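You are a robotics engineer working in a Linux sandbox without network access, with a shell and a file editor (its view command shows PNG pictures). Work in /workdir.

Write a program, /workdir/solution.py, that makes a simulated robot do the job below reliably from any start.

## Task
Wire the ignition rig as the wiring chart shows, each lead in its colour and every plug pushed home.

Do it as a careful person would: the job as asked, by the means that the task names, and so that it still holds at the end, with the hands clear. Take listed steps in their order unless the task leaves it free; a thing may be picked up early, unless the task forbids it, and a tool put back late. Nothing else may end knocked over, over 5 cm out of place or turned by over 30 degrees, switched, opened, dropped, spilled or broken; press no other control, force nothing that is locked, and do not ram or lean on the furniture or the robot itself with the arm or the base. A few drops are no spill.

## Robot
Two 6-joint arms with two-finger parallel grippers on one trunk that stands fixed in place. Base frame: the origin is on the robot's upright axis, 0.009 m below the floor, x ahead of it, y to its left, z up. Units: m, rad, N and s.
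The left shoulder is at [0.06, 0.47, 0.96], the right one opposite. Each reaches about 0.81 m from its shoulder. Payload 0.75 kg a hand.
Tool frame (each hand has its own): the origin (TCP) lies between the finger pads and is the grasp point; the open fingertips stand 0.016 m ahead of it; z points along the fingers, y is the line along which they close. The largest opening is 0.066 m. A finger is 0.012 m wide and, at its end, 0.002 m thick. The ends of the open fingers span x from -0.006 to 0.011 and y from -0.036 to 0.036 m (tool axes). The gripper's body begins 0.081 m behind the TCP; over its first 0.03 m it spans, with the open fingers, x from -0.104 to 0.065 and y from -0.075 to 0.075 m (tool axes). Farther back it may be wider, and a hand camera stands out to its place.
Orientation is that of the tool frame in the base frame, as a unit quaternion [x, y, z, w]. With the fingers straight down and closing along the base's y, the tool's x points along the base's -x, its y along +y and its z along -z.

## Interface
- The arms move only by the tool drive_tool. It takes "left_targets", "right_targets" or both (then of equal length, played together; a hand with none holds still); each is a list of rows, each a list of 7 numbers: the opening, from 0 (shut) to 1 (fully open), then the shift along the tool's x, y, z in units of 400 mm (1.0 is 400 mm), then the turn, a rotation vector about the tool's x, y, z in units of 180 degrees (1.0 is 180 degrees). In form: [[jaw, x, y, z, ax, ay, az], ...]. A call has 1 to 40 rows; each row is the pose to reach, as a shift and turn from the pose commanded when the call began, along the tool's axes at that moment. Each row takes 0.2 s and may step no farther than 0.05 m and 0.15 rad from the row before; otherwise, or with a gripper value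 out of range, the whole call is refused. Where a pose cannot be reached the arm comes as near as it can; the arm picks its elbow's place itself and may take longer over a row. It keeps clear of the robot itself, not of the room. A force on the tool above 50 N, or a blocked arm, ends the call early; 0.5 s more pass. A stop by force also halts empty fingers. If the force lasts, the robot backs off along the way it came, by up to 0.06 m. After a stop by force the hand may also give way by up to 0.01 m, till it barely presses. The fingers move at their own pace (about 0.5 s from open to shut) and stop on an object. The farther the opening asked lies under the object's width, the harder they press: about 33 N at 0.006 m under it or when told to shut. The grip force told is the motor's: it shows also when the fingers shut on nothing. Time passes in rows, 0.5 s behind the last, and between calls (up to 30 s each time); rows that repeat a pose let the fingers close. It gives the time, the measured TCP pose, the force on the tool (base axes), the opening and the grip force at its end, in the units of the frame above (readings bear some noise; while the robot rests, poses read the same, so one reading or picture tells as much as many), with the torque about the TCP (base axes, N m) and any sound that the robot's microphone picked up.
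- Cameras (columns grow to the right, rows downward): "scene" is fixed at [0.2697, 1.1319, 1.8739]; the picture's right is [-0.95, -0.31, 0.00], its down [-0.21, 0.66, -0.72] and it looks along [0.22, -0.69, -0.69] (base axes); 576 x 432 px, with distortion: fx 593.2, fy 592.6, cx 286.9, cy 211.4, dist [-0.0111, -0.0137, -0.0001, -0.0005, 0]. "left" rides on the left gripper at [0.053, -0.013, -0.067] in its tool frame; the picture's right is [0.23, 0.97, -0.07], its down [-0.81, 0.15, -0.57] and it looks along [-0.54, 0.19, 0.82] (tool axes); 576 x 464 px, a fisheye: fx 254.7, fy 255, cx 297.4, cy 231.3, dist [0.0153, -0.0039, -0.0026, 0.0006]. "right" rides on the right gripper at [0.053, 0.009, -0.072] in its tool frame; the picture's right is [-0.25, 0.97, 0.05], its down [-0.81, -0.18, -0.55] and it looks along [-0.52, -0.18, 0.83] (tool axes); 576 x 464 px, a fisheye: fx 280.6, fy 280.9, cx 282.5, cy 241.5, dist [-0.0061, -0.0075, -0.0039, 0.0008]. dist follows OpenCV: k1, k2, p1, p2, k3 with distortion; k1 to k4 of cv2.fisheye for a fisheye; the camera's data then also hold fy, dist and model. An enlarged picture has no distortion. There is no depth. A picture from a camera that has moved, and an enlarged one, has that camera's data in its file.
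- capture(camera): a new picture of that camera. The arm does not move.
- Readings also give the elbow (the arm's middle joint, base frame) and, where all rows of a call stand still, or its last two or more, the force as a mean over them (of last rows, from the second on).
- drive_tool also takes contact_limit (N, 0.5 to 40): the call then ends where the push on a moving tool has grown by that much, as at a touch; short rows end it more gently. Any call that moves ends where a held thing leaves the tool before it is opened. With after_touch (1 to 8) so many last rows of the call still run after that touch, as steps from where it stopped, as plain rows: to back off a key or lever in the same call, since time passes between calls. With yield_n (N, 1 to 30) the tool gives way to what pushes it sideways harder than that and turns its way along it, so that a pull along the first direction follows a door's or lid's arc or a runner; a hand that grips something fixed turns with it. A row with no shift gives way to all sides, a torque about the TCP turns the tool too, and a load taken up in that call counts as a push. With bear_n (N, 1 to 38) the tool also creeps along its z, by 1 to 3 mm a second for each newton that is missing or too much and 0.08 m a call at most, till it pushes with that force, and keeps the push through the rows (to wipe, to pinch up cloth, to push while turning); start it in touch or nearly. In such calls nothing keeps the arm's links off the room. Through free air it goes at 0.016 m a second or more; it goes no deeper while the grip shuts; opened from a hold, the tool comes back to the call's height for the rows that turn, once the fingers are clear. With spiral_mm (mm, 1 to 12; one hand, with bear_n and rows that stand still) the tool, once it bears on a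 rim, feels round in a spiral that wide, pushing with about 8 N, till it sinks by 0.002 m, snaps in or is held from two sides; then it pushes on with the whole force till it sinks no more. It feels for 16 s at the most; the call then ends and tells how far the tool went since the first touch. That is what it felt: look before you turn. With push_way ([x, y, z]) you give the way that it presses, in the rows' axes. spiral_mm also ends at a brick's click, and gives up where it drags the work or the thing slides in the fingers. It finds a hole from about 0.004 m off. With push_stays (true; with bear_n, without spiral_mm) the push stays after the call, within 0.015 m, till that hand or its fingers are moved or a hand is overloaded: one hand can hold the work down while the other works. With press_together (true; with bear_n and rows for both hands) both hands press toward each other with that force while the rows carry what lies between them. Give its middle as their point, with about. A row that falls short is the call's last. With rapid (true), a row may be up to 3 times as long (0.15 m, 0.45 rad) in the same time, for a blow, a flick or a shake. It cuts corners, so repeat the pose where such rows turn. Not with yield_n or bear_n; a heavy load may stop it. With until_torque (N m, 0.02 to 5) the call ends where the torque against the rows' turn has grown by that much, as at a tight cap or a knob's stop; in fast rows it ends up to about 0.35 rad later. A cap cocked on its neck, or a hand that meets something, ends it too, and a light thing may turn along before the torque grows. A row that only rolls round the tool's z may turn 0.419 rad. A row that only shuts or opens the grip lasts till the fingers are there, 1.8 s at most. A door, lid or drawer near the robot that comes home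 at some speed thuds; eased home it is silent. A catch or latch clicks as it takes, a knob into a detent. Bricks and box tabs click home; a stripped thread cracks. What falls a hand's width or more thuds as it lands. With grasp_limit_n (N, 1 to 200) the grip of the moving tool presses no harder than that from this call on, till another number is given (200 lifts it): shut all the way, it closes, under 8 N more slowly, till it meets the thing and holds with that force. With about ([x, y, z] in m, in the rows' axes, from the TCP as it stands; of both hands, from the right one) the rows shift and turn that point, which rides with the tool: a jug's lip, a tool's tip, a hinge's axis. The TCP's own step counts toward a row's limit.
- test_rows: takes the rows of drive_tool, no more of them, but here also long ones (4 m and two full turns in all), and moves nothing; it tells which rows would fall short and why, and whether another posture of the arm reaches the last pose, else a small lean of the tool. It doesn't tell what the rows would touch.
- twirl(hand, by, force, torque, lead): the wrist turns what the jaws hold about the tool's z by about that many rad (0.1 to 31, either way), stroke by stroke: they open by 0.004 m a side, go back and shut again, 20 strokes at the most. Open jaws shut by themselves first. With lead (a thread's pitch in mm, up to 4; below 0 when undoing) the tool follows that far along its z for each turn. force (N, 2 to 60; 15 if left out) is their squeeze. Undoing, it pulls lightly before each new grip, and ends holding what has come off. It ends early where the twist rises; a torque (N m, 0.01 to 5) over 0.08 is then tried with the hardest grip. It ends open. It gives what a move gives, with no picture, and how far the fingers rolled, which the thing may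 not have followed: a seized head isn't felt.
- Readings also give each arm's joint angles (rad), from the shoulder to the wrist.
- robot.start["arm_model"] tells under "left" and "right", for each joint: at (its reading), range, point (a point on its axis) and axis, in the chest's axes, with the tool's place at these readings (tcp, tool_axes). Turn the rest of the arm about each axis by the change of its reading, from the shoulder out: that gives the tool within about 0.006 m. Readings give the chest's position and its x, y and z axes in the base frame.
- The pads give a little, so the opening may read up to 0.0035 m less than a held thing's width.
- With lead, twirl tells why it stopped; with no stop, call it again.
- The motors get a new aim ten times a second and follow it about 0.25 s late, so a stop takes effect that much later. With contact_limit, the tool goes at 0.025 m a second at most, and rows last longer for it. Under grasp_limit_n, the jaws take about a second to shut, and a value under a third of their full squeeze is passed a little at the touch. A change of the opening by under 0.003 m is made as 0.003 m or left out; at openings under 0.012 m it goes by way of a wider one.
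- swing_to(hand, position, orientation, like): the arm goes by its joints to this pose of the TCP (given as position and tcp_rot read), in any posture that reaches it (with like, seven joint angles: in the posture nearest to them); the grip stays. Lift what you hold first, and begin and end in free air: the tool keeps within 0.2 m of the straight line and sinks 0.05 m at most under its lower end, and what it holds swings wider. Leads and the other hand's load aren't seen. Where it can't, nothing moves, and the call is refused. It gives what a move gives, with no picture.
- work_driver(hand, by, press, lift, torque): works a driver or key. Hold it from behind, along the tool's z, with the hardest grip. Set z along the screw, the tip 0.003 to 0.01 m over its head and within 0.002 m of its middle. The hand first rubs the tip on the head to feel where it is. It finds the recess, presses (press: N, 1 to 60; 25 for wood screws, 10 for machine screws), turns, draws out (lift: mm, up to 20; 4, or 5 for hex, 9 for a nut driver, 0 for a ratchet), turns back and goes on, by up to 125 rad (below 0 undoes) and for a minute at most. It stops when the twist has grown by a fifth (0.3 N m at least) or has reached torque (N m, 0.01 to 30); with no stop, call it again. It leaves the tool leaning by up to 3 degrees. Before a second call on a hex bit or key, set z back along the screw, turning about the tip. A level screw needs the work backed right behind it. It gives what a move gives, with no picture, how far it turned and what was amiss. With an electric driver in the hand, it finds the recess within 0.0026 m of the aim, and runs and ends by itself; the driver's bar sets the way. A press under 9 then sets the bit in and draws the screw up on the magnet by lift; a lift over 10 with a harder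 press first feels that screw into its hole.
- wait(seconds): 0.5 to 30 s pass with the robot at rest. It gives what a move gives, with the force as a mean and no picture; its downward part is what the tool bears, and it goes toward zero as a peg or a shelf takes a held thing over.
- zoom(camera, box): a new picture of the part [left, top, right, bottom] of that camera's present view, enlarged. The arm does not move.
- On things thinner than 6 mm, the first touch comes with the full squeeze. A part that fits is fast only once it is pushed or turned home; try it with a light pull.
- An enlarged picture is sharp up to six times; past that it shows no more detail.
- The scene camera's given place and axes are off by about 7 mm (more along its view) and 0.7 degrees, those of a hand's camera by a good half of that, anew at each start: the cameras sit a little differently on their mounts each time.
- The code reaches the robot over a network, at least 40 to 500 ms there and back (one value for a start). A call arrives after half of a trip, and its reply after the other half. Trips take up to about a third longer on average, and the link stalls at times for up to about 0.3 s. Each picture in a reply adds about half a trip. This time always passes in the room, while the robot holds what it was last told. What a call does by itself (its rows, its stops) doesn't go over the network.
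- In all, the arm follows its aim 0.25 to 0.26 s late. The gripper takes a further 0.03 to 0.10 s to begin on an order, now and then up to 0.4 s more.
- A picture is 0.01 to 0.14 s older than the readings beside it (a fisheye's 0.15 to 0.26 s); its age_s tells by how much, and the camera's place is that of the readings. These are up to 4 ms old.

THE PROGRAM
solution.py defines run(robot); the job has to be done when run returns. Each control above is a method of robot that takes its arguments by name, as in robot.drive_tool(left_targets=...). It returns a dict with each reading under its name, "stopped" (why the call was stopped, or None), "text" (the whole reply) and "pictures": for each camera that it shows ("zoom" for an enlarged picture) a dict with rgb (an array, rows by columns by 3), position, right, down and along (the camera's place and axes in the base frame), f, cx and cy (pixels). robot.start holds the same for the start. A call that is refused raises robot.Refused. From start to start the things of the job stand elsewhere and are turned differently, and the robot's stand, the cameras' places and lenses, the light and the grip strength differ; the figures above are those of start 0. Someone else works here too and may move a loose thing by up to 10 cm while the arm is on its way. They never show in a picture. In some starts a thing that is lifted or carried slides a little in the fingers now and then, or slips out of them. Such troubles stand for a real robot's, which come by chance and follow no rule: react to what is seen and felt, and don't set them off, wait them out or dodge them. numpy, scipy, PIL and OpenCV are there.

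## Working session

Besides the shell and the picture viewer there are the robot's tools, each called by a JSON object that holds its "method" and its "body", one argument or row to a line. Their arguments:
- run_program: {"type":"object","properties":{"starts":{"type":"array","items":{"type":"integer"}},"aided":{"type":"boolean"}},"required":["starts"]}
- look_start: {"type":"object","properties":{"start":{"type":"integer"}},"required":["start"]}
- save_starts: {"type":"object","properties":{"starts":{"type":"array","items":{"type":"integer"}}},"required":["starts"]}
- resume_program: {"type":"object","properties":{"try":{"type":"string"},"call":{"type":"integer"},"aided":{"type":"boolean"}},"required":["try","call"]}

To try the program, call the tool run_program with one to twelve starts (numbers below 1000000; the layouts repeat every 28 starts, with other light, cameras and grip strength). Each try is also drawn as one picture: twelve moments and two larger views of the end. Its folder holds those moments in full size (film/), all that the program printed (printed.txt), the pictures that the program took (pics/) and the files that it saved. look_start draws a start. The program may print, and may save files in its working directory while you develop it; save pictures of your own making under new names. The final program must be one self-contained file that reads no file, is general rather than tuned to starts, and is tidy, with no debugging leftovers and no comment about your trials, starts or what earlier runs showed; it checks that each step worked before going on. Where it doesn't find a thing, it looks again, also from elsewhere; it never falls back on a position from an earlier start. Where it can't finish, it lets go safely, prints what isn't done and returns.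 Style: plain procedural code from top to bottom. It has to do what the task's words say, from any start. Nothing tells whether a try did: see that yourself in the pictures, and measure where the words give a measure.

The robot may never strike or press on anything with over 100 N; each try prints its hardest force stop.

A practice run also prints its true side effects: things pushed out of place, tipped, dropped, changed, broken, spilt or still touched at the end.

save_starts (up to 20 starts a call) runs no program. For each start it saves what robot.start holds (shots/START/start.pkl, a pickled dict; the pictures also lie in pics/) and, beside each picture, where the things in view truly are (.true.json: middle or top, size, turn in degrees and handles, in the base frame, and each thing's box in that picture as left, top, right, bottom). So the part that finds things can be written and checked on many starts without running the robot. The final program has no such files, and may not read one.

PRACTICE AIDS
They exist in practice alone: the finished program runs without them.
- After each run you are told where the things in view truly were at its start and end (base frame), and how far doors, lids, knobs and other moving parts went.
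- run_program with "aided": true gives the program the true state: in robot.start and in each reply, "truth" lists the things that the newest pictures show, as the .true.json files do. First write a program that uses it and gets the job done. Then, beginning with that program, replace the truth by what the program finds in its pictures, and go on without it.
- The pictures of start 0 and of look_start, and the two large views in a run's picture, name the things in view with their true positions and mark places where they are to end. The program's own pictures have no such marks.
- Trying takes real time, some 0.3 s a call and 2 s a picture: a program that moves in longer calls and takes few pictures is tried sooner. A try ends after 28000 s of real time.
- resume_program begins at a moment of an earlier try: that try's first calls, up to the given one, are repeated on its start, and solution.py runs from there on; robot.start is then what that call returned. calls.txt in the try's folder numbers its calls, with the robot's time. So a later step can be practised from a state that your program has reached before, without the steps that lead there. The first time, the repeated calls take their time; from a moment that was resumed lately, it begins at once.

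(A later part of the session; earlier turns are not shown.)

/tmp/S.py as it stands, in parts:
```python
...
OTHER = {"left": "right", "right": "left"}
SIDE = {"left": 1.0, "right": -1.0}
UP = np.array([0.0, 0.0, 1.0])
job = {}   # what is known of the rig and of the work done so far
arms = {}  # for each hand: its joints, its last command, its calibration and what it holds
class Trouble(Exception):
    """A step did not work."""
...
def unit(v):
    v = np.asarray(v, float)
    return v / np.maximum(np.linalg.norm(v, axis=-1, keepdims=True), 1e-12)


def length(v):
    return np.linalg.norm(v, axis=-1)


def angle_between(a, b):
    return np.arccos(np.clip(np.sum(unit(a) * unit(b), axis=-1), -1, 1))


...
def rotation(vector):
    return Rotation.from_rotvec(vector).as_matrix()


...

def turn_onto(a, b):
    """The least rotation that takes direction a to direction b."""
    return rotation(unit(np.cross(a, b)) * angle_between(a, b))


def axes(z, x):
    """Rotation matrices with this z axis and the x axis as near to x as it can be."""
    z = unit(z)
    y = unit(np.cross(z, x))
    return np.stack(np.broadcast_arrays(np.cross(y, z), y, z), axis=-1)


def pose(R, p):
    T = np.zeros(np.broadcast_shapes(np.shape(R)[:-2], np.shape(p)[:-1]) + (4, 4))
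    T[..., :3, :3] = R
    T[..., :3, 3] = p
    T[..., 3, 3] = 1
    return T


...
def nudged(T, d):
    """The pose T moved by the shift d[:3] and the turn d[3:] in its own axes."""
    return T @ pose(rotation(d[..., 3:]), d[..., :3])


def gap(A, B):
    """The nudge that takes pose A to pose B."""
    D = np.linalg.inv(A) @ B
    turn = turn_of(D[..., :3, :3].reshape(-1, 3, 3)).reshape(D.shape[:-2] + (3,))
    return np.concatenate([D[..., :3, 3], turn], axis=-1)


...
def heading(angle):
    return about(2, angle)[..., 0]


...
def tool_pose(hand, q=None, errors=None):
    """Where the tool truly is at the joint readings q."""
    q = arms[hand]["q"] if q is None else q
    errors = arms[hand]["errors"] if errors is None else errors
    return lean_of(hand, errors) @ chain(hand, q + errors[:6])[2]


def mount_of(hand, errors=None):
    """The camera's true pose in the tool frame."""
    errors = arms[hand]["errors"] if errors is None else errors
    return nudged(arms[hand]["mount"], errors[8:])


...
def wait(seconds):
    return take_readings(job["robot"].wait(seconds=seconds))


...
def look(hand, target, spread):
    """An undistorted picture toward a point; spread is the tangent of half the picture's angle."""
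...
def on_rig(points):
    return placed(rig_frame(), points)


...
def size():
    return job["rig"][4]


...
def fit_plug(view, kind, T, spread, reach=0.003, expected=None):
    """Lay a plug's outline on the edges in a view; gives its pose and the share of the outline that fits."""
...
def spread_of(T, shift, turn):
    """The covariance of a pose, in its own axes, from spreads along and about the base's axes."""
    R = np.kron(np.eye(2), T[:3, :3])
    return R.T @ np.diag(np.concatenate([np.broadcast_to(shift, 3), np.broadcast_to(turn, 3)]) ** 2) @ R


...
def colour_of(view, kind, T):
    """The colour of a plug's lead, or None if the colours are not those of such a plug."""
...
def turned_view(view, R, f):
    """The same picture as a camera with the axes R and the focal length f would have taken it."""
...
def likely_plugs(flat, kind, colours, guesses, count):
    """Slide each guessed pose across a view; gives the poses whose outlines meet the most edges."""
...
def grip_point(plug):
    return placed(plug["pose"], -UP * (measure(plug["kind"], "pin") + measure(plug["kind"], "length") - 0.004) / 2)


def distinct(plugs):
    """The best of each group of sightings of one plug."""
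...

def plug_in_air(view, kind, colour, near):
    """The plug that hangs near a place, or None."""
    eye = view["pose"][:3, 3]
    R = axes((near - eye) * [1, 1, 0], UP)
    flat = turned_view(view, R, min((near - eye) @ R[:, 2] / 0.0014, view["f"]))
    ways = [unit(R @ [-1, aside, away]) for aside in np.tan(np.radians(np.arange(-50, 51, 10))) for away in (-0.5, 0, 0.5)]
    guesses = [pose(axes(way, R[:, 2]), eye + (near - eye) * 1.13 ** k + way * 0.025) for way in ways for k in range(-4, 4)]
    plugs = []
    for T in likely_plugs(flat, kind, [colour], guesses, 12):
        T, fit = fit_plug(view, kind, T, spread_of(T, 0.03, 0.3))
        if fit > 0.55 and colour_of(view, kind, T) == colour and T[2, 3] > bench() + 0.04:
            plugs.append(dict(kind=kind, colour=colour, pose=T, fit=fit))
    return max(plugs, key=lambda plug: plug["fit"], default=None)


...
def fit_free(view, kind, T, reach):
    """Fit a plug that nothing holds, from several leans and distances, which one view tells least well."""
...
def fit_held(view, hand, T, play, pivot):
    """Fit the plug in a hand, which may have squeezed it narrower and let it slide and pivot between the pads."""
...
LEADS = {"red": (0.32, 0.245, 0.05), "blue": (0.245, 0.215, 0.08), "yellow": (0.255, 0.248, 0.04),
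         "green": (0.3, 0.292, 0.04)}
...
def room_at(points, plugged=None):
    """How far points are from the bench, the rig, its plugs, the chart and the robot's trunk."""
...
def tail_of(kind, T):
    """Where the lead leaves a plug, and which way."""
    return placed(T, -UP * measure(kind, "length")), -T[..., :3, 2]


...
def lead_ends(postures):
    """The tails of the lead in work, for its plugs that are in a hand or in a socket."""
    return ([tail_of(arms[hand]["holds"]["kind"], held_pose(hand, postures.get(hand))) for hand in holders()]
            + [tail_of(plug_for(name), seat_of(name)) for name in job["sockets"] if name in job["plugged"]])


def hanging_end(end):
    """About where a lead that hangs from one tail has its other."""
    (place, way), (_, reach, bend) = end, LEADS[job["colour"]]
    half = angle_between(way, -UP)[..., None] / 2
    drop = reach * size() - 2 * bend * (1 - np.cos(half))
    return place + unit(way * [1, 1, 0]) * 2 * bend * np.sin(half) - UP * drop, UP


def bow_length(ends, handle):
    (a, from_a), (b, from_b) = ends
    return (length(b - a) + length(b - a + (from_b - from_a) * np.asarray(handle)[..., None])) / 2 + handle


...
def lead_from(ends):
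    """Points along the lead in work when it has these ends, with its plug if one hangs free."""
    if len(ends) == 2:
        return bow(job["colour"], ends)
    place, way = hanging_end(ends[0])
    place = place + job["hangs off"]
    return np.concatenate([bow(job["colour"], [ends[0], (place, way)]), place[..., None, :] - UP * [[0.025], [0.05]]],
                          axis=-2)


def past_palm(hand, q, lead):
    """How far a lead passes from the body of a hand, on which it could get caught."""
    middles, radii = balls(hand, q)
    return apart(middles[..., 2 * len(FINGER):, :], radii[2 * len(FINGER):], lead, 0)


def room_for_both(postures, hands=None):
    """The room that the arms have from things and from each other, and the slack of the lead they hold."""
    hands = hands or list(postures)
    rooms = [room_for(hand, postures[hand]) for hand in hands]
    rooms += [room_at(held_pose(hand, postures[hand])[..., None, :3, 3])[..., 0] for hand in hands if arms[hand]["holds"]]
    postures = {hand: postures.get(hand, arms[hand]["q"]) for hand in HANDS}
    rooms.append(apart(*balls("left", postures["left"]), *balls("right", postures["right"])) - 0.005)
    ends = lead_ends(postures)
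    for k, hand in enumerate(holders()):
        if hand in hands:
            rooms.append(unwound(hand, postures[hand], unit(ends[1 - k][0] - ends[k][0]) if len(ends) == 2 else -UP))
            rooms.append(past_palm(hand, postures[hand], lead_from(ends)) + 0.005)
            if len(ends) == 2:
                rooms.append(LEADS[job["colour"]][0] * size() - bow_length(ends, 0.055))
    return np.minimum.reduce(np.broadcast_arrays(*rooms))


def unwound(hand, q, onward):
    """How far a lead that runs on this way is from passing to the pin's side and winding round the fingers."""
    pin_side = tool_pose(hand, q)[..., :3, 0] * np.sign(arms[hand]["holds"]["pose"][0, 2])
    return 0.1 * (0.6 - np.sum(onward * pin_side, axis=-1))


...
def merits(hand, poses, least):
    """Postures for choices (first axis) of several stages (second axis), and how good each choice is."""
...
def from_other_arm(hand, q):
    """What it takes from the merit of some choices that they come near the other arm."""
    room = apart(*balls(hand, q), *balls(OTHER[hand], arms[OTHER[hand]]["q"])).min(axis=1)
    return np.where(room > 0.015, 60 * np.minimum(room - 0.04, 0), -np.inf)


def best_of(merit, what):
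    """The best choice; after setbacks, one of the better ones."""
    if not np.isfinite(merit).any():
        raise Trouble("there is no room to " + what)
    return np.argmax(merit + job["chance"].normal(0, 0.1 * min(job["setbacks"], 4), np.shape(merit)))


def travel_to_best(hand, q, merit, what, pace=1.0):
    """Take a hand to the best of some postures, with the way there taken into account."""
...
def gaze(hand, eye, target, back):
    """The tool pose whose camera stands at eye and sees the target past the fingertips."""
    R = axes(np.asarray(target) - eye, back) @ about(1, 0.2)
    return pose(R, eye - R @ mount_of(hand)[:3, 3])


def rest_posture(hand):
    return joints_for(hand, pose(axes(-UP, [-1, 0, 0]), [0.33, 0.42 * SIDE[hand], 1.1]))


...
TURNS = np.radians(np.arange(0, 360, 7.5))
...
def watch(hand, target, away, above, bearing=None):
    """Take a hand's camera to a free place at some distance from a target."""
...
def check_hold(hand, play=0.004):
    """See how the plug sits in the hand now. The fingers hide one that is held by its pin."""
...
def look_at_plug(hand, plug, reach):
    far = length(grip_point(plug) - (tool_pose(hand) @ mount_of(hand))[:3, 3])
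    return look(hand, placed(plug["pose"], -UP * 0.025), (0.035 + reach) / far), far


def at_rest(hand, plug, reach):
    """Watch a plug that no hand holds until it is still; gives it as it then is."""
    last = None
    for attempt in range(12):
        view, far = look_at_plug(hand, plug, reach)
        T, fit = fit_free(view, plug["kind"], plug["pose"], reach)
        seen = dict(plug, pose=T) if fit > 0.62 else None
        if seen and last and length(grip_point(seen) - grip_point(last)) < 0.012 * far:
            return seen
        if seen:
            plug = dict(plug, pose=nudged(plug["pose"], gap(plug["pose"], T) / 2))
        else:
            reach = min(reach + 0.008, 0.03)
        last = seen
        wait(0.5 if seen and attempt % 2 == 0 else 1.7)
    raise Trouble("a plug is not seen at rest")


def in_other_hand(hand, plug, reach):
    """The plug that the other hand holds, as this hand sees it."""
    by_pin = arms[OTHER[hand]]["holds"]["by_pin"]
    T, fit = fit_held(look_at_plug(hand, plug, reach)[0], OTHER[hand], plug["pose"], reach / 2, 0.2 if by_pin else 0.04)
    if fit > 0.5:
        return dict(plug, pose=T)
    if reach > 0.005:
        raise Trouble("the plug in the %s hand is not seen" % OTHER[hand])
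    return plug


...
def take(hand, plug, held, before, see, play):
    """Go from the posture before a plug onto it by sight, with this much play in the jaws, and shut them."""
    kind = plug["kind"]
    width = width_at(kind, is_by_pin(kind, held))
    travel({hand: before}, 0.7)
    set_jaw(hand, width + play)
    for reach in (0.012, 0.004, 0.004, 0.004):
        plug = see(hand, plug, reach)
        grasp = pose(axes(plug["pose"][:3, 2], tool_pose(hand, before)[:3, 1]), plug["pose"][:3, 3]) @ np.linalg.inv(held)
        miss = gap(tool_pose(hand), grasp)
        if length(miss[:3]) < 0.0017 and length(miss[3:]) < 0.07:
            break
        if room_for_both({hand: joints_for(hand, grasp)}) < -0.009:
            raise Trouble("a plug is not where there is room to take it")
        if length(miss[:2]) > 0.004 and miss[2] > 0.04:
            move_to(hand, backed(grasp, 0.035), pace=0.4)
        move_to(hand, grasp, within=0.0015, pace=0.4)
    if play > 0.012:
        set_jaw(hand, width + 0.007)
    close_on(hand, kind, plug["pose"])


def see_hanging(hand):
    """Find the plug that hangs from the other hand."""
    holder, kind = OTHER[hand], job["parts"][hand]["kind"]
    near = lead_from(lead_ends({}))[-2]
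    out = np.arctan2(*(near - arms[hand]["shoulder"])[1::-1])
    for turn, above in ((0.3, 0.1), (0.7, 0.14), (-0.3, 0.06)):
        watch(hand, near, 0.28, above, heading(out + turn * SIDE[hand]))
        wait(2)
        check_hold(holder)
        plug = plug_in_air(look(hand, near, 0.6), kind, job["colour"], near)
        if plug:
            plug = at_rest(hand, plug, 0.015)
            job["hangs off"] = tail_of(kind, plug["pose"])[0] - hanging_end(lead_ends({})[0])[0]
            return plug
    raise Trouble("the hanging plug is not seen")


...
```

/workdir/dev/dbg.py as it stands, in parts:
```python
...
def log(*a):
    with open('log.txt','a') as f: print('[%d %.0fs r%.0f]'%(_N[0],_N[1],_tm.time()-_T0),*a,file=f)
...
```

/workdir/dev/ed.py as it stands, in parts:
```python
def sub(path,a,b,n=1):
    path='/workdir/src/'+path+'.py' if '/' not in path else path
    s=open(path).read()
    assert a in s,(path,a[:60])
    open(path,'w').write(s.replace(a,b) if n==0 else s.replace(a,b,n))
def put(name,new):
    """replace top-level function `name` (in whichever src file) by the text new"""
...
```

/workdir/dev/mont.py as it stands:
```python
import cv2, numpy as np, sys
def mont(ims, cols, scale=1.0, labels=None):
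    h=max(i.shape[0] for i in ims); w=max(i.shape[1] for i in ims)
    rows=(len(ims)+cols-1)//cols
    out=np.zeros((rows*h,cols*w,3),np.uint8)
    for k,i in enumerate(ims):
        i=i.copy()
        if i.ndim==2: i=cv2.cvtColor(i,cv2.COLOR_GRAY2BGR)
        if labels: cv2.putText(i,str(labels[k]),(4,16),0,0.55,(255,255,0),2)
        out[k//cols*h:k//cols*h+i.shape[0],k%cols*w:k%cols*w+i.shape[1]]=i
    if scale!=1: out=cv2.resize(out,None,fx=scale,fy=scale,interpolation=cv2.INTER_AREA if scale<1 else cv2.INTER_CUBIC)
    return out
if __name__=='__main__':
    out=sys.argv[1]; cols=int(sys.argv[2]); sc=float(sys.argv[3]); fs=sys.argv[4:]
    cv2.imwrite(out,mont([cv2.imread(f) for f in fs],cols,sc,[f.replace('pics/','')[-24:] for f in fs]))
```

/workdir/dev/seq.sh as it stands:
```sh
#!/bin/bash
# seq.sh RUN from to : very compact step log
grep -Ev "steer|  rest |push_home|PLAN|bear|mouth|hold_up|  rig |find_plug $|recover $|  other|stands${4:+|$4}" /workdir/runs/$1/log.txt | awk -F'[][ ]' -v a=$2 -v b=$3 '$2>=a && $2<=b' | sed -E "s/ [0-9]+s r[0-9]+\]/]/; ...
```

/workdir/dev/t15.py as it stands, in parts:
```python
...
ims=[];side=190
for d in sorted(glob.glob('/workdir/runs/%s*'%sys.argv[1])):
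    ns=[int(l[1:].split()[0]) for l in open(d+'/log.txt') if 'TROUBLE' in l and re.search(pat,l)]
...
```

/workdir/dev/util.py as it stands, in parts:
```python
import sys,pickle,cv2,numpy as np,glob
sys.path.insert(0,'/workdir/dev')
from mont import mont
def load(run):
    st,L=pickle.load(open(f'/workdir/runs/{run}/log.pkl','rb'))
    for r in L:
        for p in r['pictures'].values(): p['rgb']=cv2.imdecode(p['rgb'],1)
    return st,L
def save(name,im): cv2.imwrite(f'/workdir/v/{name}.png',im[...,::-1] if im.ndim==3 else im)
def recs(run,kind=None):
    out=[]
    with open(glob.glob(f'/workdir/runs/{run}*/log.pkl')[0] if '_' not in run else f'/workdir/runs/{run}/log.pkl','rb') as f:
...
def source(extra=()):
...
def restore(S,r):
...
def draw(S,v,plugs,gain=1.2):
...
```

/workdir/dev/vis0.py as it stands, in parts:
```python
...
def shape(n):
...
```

View /workdir/v/views.png

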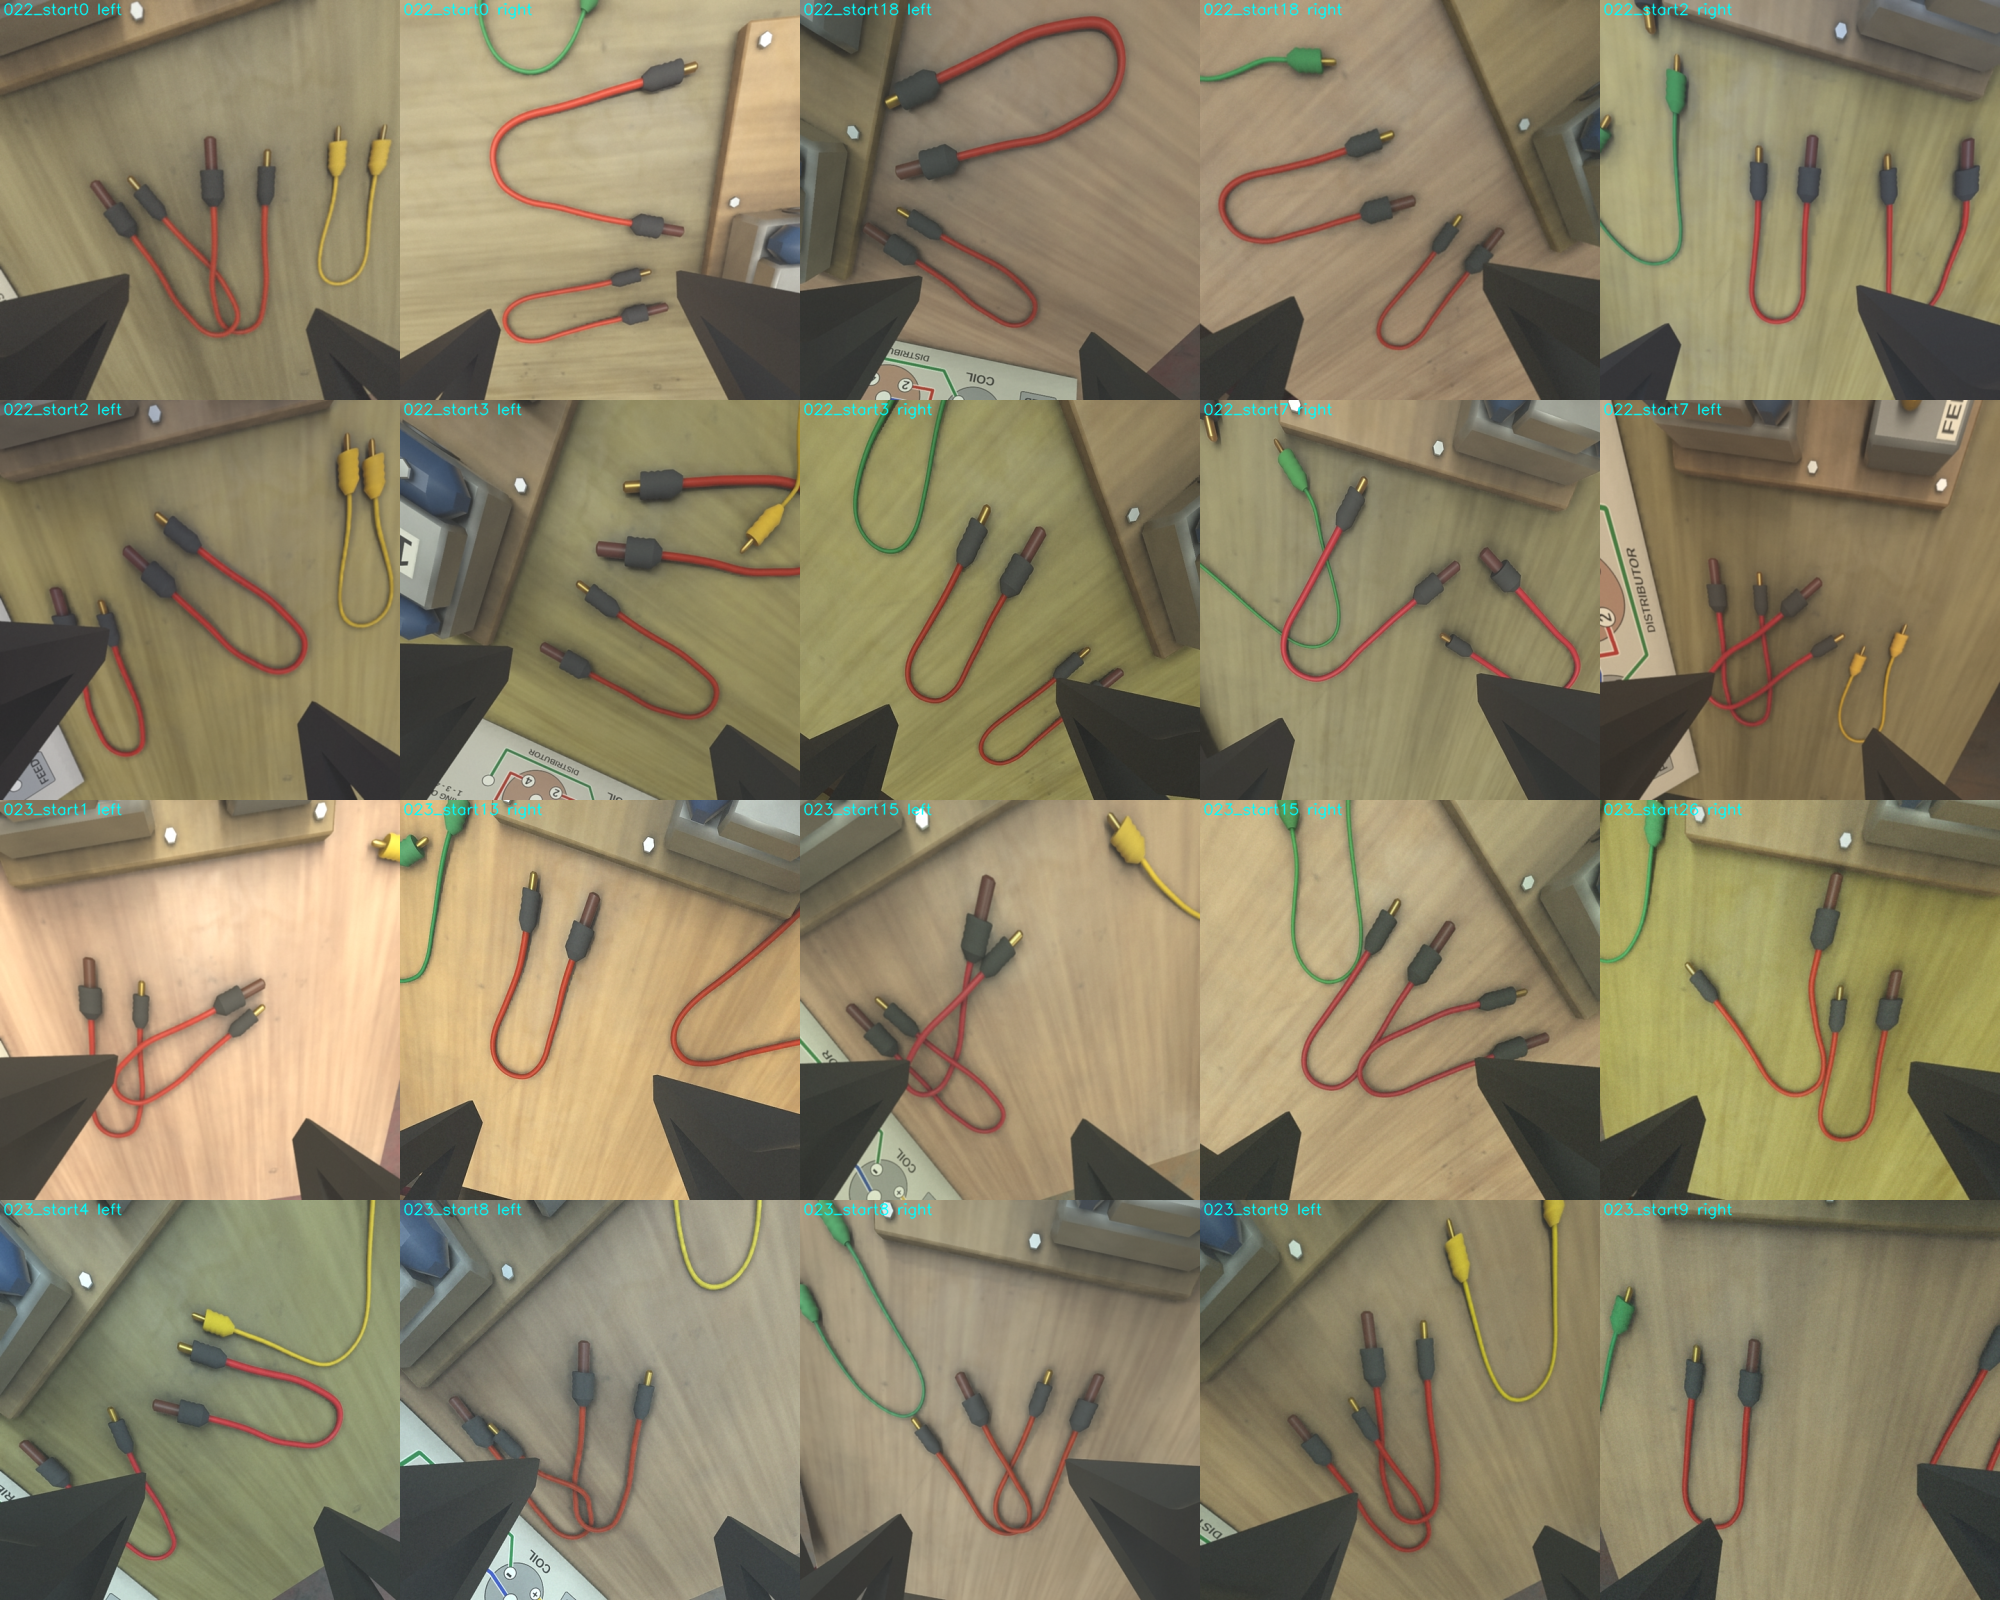

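```bash
cd /workdir && cp -r src dev/src_023
cd dev && cat ed.py && cat > /tmp/p1.py <<'E'
import sys;sys.path.insert(0,'/workdir/dev')
from ed import *
sub('10_head','''def turn_onto(a, b):
    """The least rotation that takes direction a to direction b."""
    return rotation(unit(np.cross(a, b)) * angle_between(a, b))


''','')
put('watch','''def watch(hand, target, away, above, bearing=np.zeros(3)):
    """Take a hand's camera to a free place at about this distance from a target, best looking along a bearing."""
    options = [(target + (UP * above - heading(turn) * (away + farther)) * scale, -heading(turn + twist),
                6 * heading(turn) @ bearing + 3 * scale - 20 * farther)
               for turn in TURNS[::2] for twist in (0, -0.6, 0.6)
               for scale, farther in ((1, 0), (0.8, 0), (1, 0.08), (0.9, 0.18), (0.8, 0.32))]
    eyes, backs, liking = map(np.array, zip(*options))
    q, merit = merits(hand, gaze(hand, eyes, target, backs)[:, None], 0.025)
    travel_to_best(hand, q[:, 0], merit + liking + from_other_arm(hand, q), "look")
''')
sub('55_room','''            rooms.append(unwound(hand, postures[hand], unit(ends[1 - k][0] - ends[k][0]) if len(ends) == 2 else -UP))
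            rooms.append(past_palm(hand, postures[hand], lead_from(ends)) + 0.005)
            if len(ends) == 2:
                rooms.append(LEADS[job["colour"]][0] * size() - bow_length(ends, 0.055))
''','''            rooms.append(past_palm(hand, postures[hand], lead_from(ends)) + 0.005)
            if len(ends) == 2:
                place, way = ends[1 - k]
                rooms += [unwound(hand, postures[hand], unit(place + way * by - ends[k][0])) for by in (0, 0.08)]
                rooms.append(LEADS[job["colour"]][0] * size() - bow_length(ends, 0.055))
            else:
                rooms.append(unwound(hand, postures[hand], -UP))
''')
sub('55_room','0.1 * min(job["setbacks"], 4)','0.2 * min(job["setbacks"], 3)')
E
python3 /tmp/p1.py && cat > t20.py <<'E'
# watch reachability for all rigs
from util import *
S=source()
r=[x for x in recs('023_start4','mark')][0]
RIGS=pickle.load(open('rigs.pkl','rb'))
def move(goals,pace=1):
    for h,q in goals.items(): S.arms[h]['q']=np.array(q)
S.move=move
def go(h,*a):
    for k in S.HANDS: S.arms[k]['q']=S.rest_posture(k)
    try: S.watch(h,*a)
    except S.Trouble as e: return 'FAIL'
    d=(S.tool_pose(h)@S.mount_of(h))[:3,3]-a[0]
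    return '%.0f/%.0f'%(100*S.length(d[:2]),100*d[2])+('@%.0f'%np.degrees(S.angle_between(-d*[1,1,0],a[3])) if len(a)>3 else '')
for s in (1,2,3,4,7,8,9,13,15,26):
    restore(S,r);S.job.update(rig=np.array(RIGS[s]))
    for h in S.HANDS:
        near=S.on_rig([-.29,0,.18]);near[1]=0
        print(s,h[0],np.round(RIGS[s],2),go(h,S.on_rig([-.07,0,.1]),.16,.32,S.heading(0)),go(h,S.on_rig([.03,.33*S.SIDE[h],0]),.15,.33),go(h,S.on_rig([-.07,0,.1]),.27,.17,S.heading(-1.2*S.SIDE[h])),
          go(h,near,.26,.16,S.unit((S.on_rig([-.2,-.35*S.SIDE[h],0])-near)*[1,1,0])))
E
python3 t20.py
```

```text
def sub(path,a,b,n=1):
    path='/workdir/src/'+path+'.py' if '/' not in path else path
    s=open(path).read()
    assert a in s,(path,a[:60])
    open(path,'w').write(s.replace(a,b) if n==0 else s.replace(a,b,n))
def put(name,new):
    """replace top-level function `name` (in whichever src file) by the text new"""
    import glob,re
    for p in sorted(glob.glob('/workdir/src/*.py')):
        s=open(p).read();m=re.search(r'^def %s\(.*?(?=^\S|\Z)'%name,s,re.S|re.M)
        if m:
            open(p,'w').write(s[:m.start()]+(new.strip('\n')+'\n\n\n' if new else '')+s[m.end():]);return
    raise KeyError(name)
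1 l [0.6  0.11 0.74 0.14 0.98] 16/32@0 15/33 27/17@6 26/16@13
1 r [0.6  0.11 0.74 0.14 0.98] 24/32@15 15/33 27/17@6 26/16@5
2 l [ 0.59 -0.07  0.74 -0.17  0.99] 24/32@15 15/33 27/17@6 26/16@4
2 r [ 0.59 -0.07  0.74 -0.17  0.99] 16/32@0 15/33 27/17@6 26/16@4
3 l [0.58 0.1  0.74 0.14 1.06] 16/32@0 15/33 27/17@6 26/16@4
3 r [0.58 0.1  0.74 0.14 1.06] 24/32@15 15/33 27/17@6 26/16@6
4 l [0.58 0.11 0.74 0.03 1.01] 16/32@0 15/33 27/17@6 26/16@8
4 r [0.58 0.11 0.74 0.03 1.01] 24/32@15 15/33 27/17@6 26/16@5
7 l [ 0.57 -0.1   0.74 -0.24  0.93] 24/32@15 15/33 27/17@6 26/16@0
7 r [ 0.57 -0.1   0.74 -0.24  0.93] 16/32@0 15/33 27/17@6 26/16@1
8 l [ 0.56 -0.07  0.74 -0.17  0.98] 13/26@15 15/33 27/17@6 26/16@4
8 r [ 0.56 -0.07  0.74 -0.17  0.98] 16/32@0 15/33 27/17@6 26/16@4
9 l [ 0.55 -0.01  0.74  0.21  0.91] 16/32@15 15/33 27/17@6 26/16@7
9 r [ 0.55 -0.01  0.74  0.21  0.91] 16/32@0 15/33 27/17@6 26/16@3
13 l [ 0.57 -0.04  0.74 -0.07  0.93] 16/32@15 15/33 27/17@6 26/16@5
13 r [ 0.57 -0.04  0.74 -0.07  0.93] 16/32@0 15/33 27/17@6 26/16@4
15 l [ 0.58 -0.04  0.74  0.14  1.02] 24/32@0 15/33 27/17@6 26/16@4
15 r [ 0.58 -0.04  0.74  0.14  1.02] 16/32@0 15/33 27/17@6 26/16@7
26 l [ 0.61 -0.16  0.74 -0.1   0.96] 24/32@30 15/33 27/17@6 26/16@6
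26 r [ 0.61 -0.16  0.74 -0.1   0.96] 16/32@0 15/33 27/17@6 26/16@2
```

```bash
cd /workdir/dev && cat > /tmp/p2.py <<'E'
import sys;sys.path.insert(0,'/workdir/dev')
from ed import *
put('plug_in_air','''def plugs_in_air(view, kind, colour, near):
    """What looks like a plug hanging near a place, the likeliest first."""
    eye = view["pose"][:3, 3]
    level = axes((near - eye) * [1, 1, 0], UP)
    flat = turned_view(view, axes(near - eye, UP), min(length(near - eye) / 0.0014, view["f"]))
    ways = [unit(level @ [-1, aside, away]) for aside in np.tan(np.radians(np.arange(-60, 61, 10))) for away in (-0.5, 0, 0.5)]
    guesses = [pose(axes(way, level[:, 2]), eye + (near - eye) * 1.13 ** k + way * 0.025) for way in ways for k in range(-4, 4)]
    plugs = []
    for T in likely_plugs(flat, kind, [colour], guesses, 12):
        T, fit = fit_plug(view, kind, T, spread_of(T, 0.03, 0.3))
        if fit > 0.5 and colour_of(view, kind, T) == colour:
            plugs.append(dict(kind=kind, colour=colour, pose=T, fit=fit))
    return distinct(plugs)
''')
put('at_rest','''def at_rest(hand, plug, reach):
    """Watch a plug that no hand holds until it is still; gives it as it then is, or None."""
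    last, misses = None, 0
    for attempt in range(14):
        view, far = look_at_plug(hand, plug, reach)
        T, fit = fit_free(view, plug["kind"], plug["pose"], reach)
        seen = dict(plug, pose=T) if fit > 0.62 else None
        if seen and last and length(grip_point(seen) - grip_point(last)) < 0.012 * far:
            return seen
        if seen:
            plug, misses = dict(plug, pose=nudged(plug["pose"], gap(plug["pose"], T) / 2)), 0
        else:
            reach, misses = min(reach + 0.008, 0.03), misses + 1
        if misses > 3:
            break
        last = seen
        wait(0.5 if seen and attempt % 2 == 0 else 1.7)
    return None
''')
put('in_other_hand','''def in_other_hand(hand, plug, reach):
    """The plug that the other hand holds, as this hand sees it, or None. From close by the fingers may hide it."""
    by_pin = arms[OTHER[hand]]["holds"]["by_pin"]
    T, fit = fit_held(look_at_plug(hand, plug, reach)[0], OTHER[hand], plug["pose"], reach / 2, 0.2 if by_pin else 0.04)
    return dict(plug, pose=T) if fit > 0.5 else None if reach > 0.005 else plug
''')
sub('70_handling','''        plug = see(hand, plug, reach)
''','''        plug = see(hand, plug, reach)
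        if not plug:
            raise Trouble("the %s hand does not see the plug that it is to take" % hand)
''')
put('see_hanging','''def may_hang(plug):
    """Whether a plug is where the free end of the held lead can be."""
    tail = tail_of(plug["kind"], plug["pose"])[0]
    return room_at(tail[None])[0] > 0.03 and length(tail - lead_ends({})[0][0]) < LEADS[job["colour"]][0] * size() + 0.03


def see_hanging(hand):
    """Find the plug that hangs from the other hand, first from where the bare bench is behind it."""
    holder, kind = OTHER[hand], job["parts"][hand]["kind"]
    for behind, away, above, higher in ((-0.2, 0.26, 0.15, 0), (-0.28, 0.2, 0.18, 0.05), (0.1, 0.28, 0.03, 0.08),
                                        (-0.4, 0.28, 0.08, 0)):
        near = lead_from(lead_ends({}))[-2] + UP * higher
        watch(hand, near, away, above, unit((on_rig([behind, 0.35 * SIDE[holder], 0]) - near) * [1, 1, 0]))
        wait(2)
        check_hold(holder)
        for plug in list(filter(may_hang, plugs_in_air(look(hand, near, 0.6), kind, job["colour"], near)))[:3]:
            plug = at_rest(hand, plug, 0.015)
            if plug and may_hang(plug):
                job["hangs off"] = tail_of(kind, plug["pose"])[0] - hanging_end(lead_ends({})[0])[0]
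                return plug
    raise Trouble("the hanging plug is not seen")
''')
E
python3 /tmp/p2.py && cat > t21.py <<'E'
# plugs_in_air on logged see_hanging views
from util import *
import time
S=source();ims=[]
for d in sorted(glob.glob('/workdir/runs/%s*'%sys.argv[1])):
    run=d.split('/')[-1];V=recs(run,'view');L=open(d+'/log.txt').read().split('\n')
    ev=[(int(l[1:].split()[0]),'hangs off' in l) for l in L if 'hangs off' in l or 'TROUBLE' in l]
    H=[r for r in V if r['who'][0]=='see_hanging']
    for i,r in enumerate(H):
        n,ok=[e for e in ev if e[0]>=r['n']][0]
        if i+1<len(H) and H[i+1]['n']<=n: ok=False
        if ok and len(sys.argv)<3: continue
        v=restore(S,r);h=v['hand'];t=time.time()
        P=[p for p in S.plugs_in_air(v,S.job['parts'][h]['kind'],S.job['colour'],r['target']) if S.may_hang(p)]
        im=draw(S,v,P[:3]);side=300;s=side/max(im.shape[:2]);im=cv2.resize(im,None,fx=s,fy=s,interpolation=cv2.INTER_AREA)
        c=np.zeros((side,side,3),np.uint8);c[:im.shape[0],:im.shape[1]]=im[:side,:side]
        cv2.putText(c,'%s:%d %s %s %s'%(run[9:],r['n'],S.job['colour'],S.job['parts'][h]['kind'],' '.join('%.2f'%p['fit'] for p in P)),(3,14),0,.45,(0,255,255),1,cv2.LINE_AA);ims.append(c)
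print(len(ims),time.time()-t)
if len(ims)>24: ims=[ims[int(k)] for k in np.linspace(0,len(ims)-1,24)]
while len(ims)%6: ims.append(ims[0]*0)
save('views',np.vstack([np.hstack(ims[i:i+6]) for i in range(0,len(ims),6)]))
E
python3 t21.py 023
```

```text
52 1.8894798755645752
```

View /workdir/v/views.png

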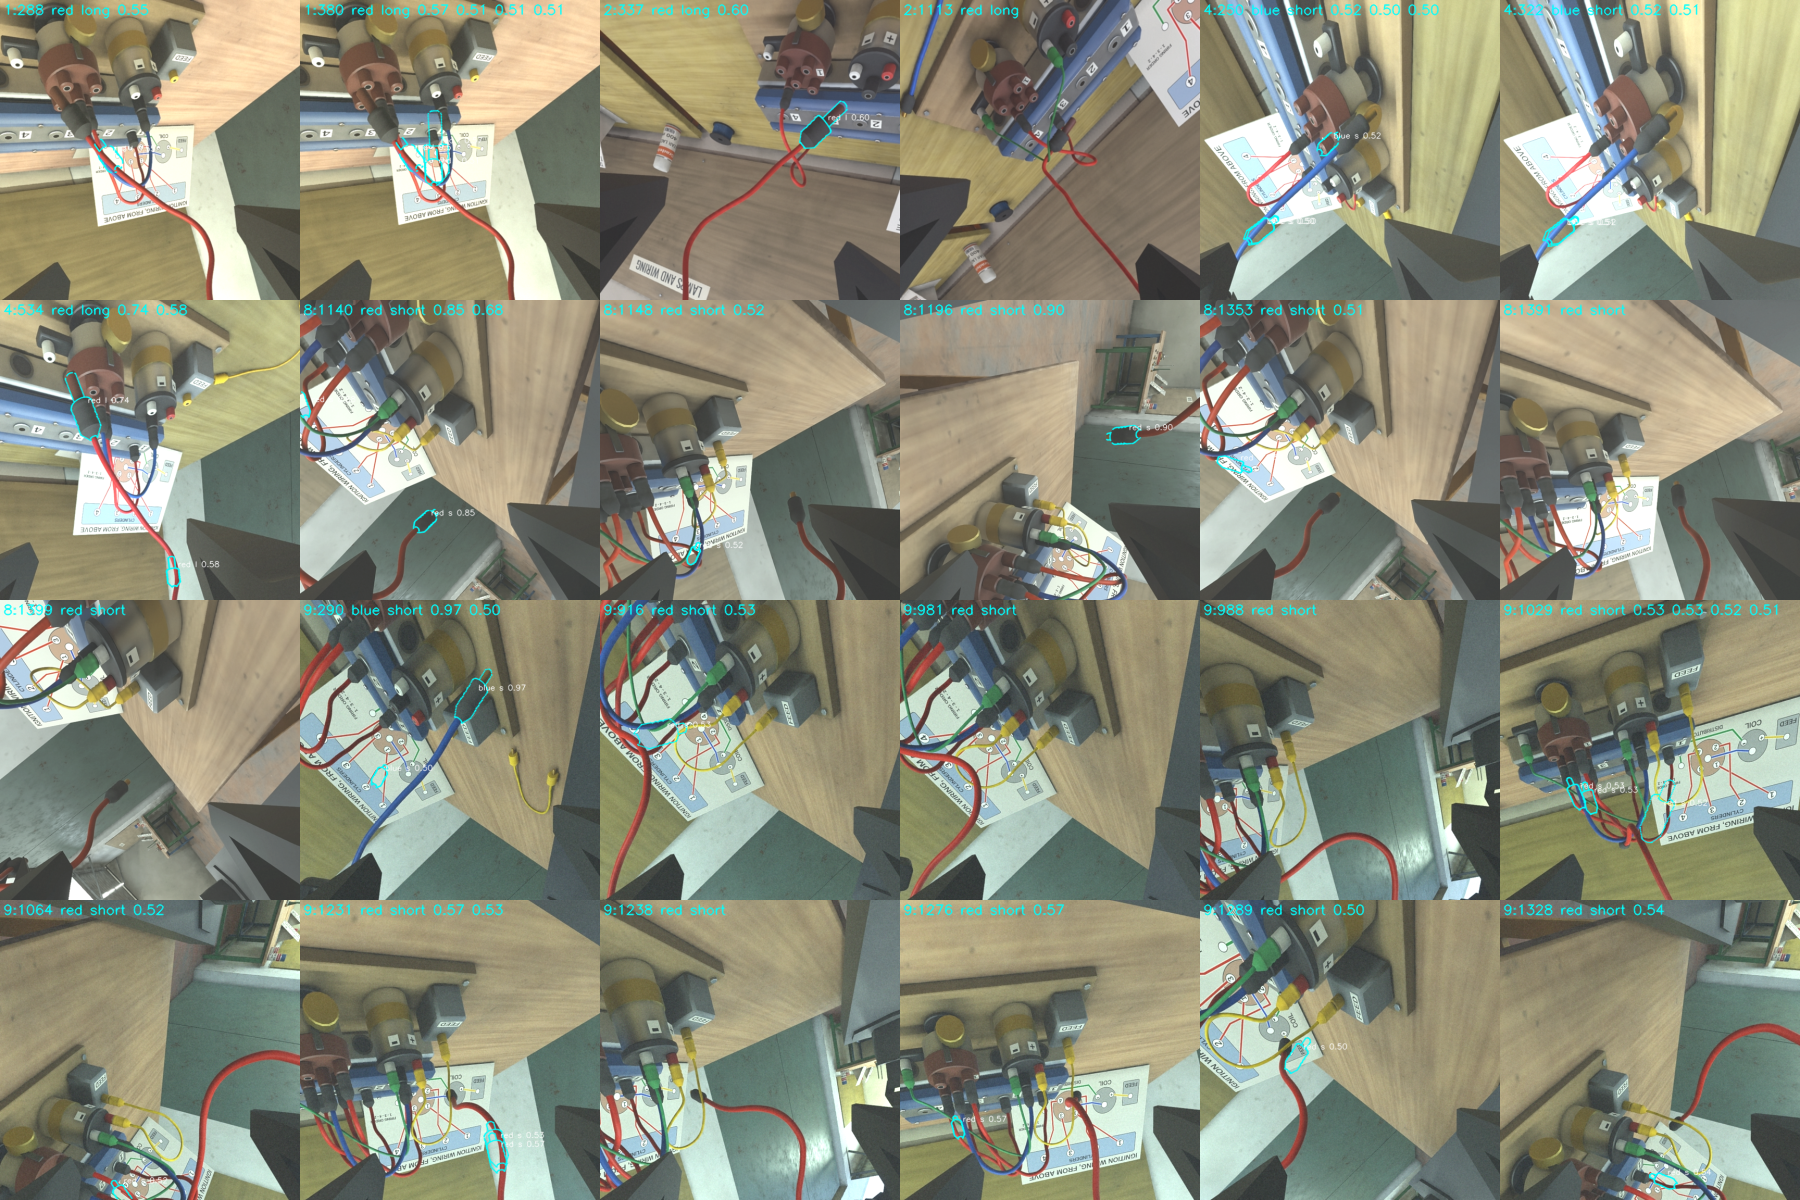

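```bash
cd /workdir && python3 - <<'E'
import glob,re,numpy as np
for d in sorted(glob.glob('runs/02[23]_start*')):
    L=open(d+'/log.txt').read().split('\n');out=[]
    for i,l in enumerate(L):
        if 'hangs off' in l:
            w=[float(x) for x in re.findall(r'\[([^\]]*)\]',L[i-1])[-1].split()]
            m=re.search(r'hangs off (\w+) (\S+) (\S+) (\S+) tail .*array\(\[(.*)\]\)\)',l)
            t=[float(x) for x in m[5].split(',')]
            out.append('%s%d(%d,%+d|%d)'%(m[1][0],np.degrees(np.arccos(min(1,-w[2]))),np.hypot(float(m[2]),float(m[3]))/10,float(m[4])/10,np.degrees(np.arccos(-t[2]))))
    print(d[5:],' '.join(out[:12]))
E
```

```text
022_start0 r35(9,+1|80) r31(6,+0|72) b32(2,+0|86) r42(8,-3|22) r34(3,-2|36) y0(3,-2|59) g0(1,-7|67)
022_start18 r25(2,+0|75) r28(1,+1|78) b8(2,+0|62) r29(3,+0|36) r29(3,-1|36) y0(1,-1|68) g8(3,-6|59)
022_start2 r30(3,+0|78) r34(8,+0|66) b8(1,-2|45) r37(5,-2|36) y0(3,-3|60) g14(1,-7|67)
022_start3 y14(1,-2|67) y16(1,-2|68) y16(1,-2|68) y16(1,-2|68) y16(1,-2|68) y16(1,-2|68) y16(1,-2|68) y16(1,-2|67) y16(1,-2|67) r31(2,+0|75) r27(2,+0|75) b16(1,+0|58)
022_start7 r42(8,+5|81) r48(9,-2|23) r77(6,+13|30) y8(3,-4|55)
023_start1 r34(4,-2|36) b14(2,-2|57) r19(5,-5|72) y0(1,-1|57) y8(2,-1|79)
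023_start13 r33(4,-2|36) r47(9,-3|22) g8(1,-2|68)
023_start15 r24(5,+9|83) r18(5,-5|73) b11(2,-1|58) r16(5,-4|66) y8(0,+0|70) g8(0,+0|66)
023_start2 r34(4,-2|36) r31(5,-5|73) g14(1,+0|73) r16(2,-3|62)
023_start26 r36(2,-1|35) r23(6,-5|73) g0(1,-1|73)
023_start3 r32(3,-1|36) b16(1,-1|57) r16(5,-5|74) y11(1,+0|73)
023_start4 r32(4,-1|35) b11(2,-1|54) r18(5,-5|68) y0(0,+0|37)
023_start7 r48(9,-2|23) r51(9,-3|23) g14(1,-3|74)
023_start8 r37(9,+0|71) b8(3,-2|43) r36(3,-2|35) r36(5,-3|29) y11(2,-1|59) g0(0,+0|68) r37(2,+6|91) r40(3,+6|75) r41(3,+6|74) r39(2,+3|72) r39(2,+4|80) r38(2,+4|80)
023_start9 r39(3,+0|78) r38(4,+0|74) b16(2,-3|58) r46(5,-2|36) r23(1,-2|80) r24(2,-3|62) r23(1,-2|79) r24(2,-3|62) r24(2,-3|62) y8(1,-2|66) g0(3,-2|63) r21(5,+2|36)
```

```bash
cd /workdir && dev/seq.sh 023_start9 820 1000 'hold ' | head -30; ls runs/023_start9/film
```

```text
[821] plug_in R points
[854] TEXT [heard: snap]
[858] inspect 
[881] INSPECTED 12 set()
[881] wire red
[886] seen [(red, long, 0.96), (red, short, 0.95)]
[886] pick_up R
[899] hand_over L
[910] take_hanging R
[940] TROUBLE a plug is not seen at rest [take_hanging, see_hanging, at_rest]
[944] take_hanging R
[972] TROUBLE a plug is not seen at rest [take_hanging, see_hanging, at_rest]
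[976] take_hanging R
[988] TROUBLE the hanging plug is not seen [take_hanging, see_hanging]
[992] take_hanging R
00_0s.png
01_80s.png
02_177s.png
03_289s.png
04_559s.png
05_856s.png
06_1179s.png
07_1616s.png
08_2212s.png
09_2587s.png
10_3018s.png
11_3361s.png
```

```bash
cd /workdir/dev && cat > /tmp/p3.py <<'E'
import sys;sys.path.insert(0,'/workdir/dev')
from ed import *
put('plugs_in_air','''def plugs_in_air(view, kind, colour, near):
    """What looks like a plug near a place, hanging or leaning in any way, the likeliest first."""
    eye = view["pose"][:3, 3]
    R = axes(near - eye, [0.1, 0, 1])
    flat = turned_view(view, R, min(length(near - eye) / 0.0014, view["f"]))
    ways = [R @ unit(heading(turn) + UP * away) for turn in np.radians(np.arange(0, 360, 10)) for away in (-0.8, -0.2, 0.5, 1.1)]
    guesses = [pose(axes(way, R[:, 2]), eye + (near - eye) * 1.13 ** k + way * 0.025)
               for way in ways if way[2] < 0.3 for k in range(-3, 4)]
    plugs = []
    for T in likely_plugs(flat, kind, [colour], guesses, 14):
        T, fit = fit_plug(view, kind, T, spread_of(T, 0.03, 0.3))
        if fit > 0.55 and colour_of(view, kind, T) == colour:
            plugs.append(dict(kind=kind, colour=colour, pose=T, fit=fit))
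    return distinct(plugs)
''')
E
python3 /tmp/p3.py && sed -i 's/        if ok and len(sys.argv)<3: continue/        if ok and len(sys.argv)<3: continue\n        if run=="023_start9" and r["n"] not in (916,1231,1238,1276,1289,1328): continue/' t21.py && python3 t21.py 023
```

```text
34 3.718095302581787
```

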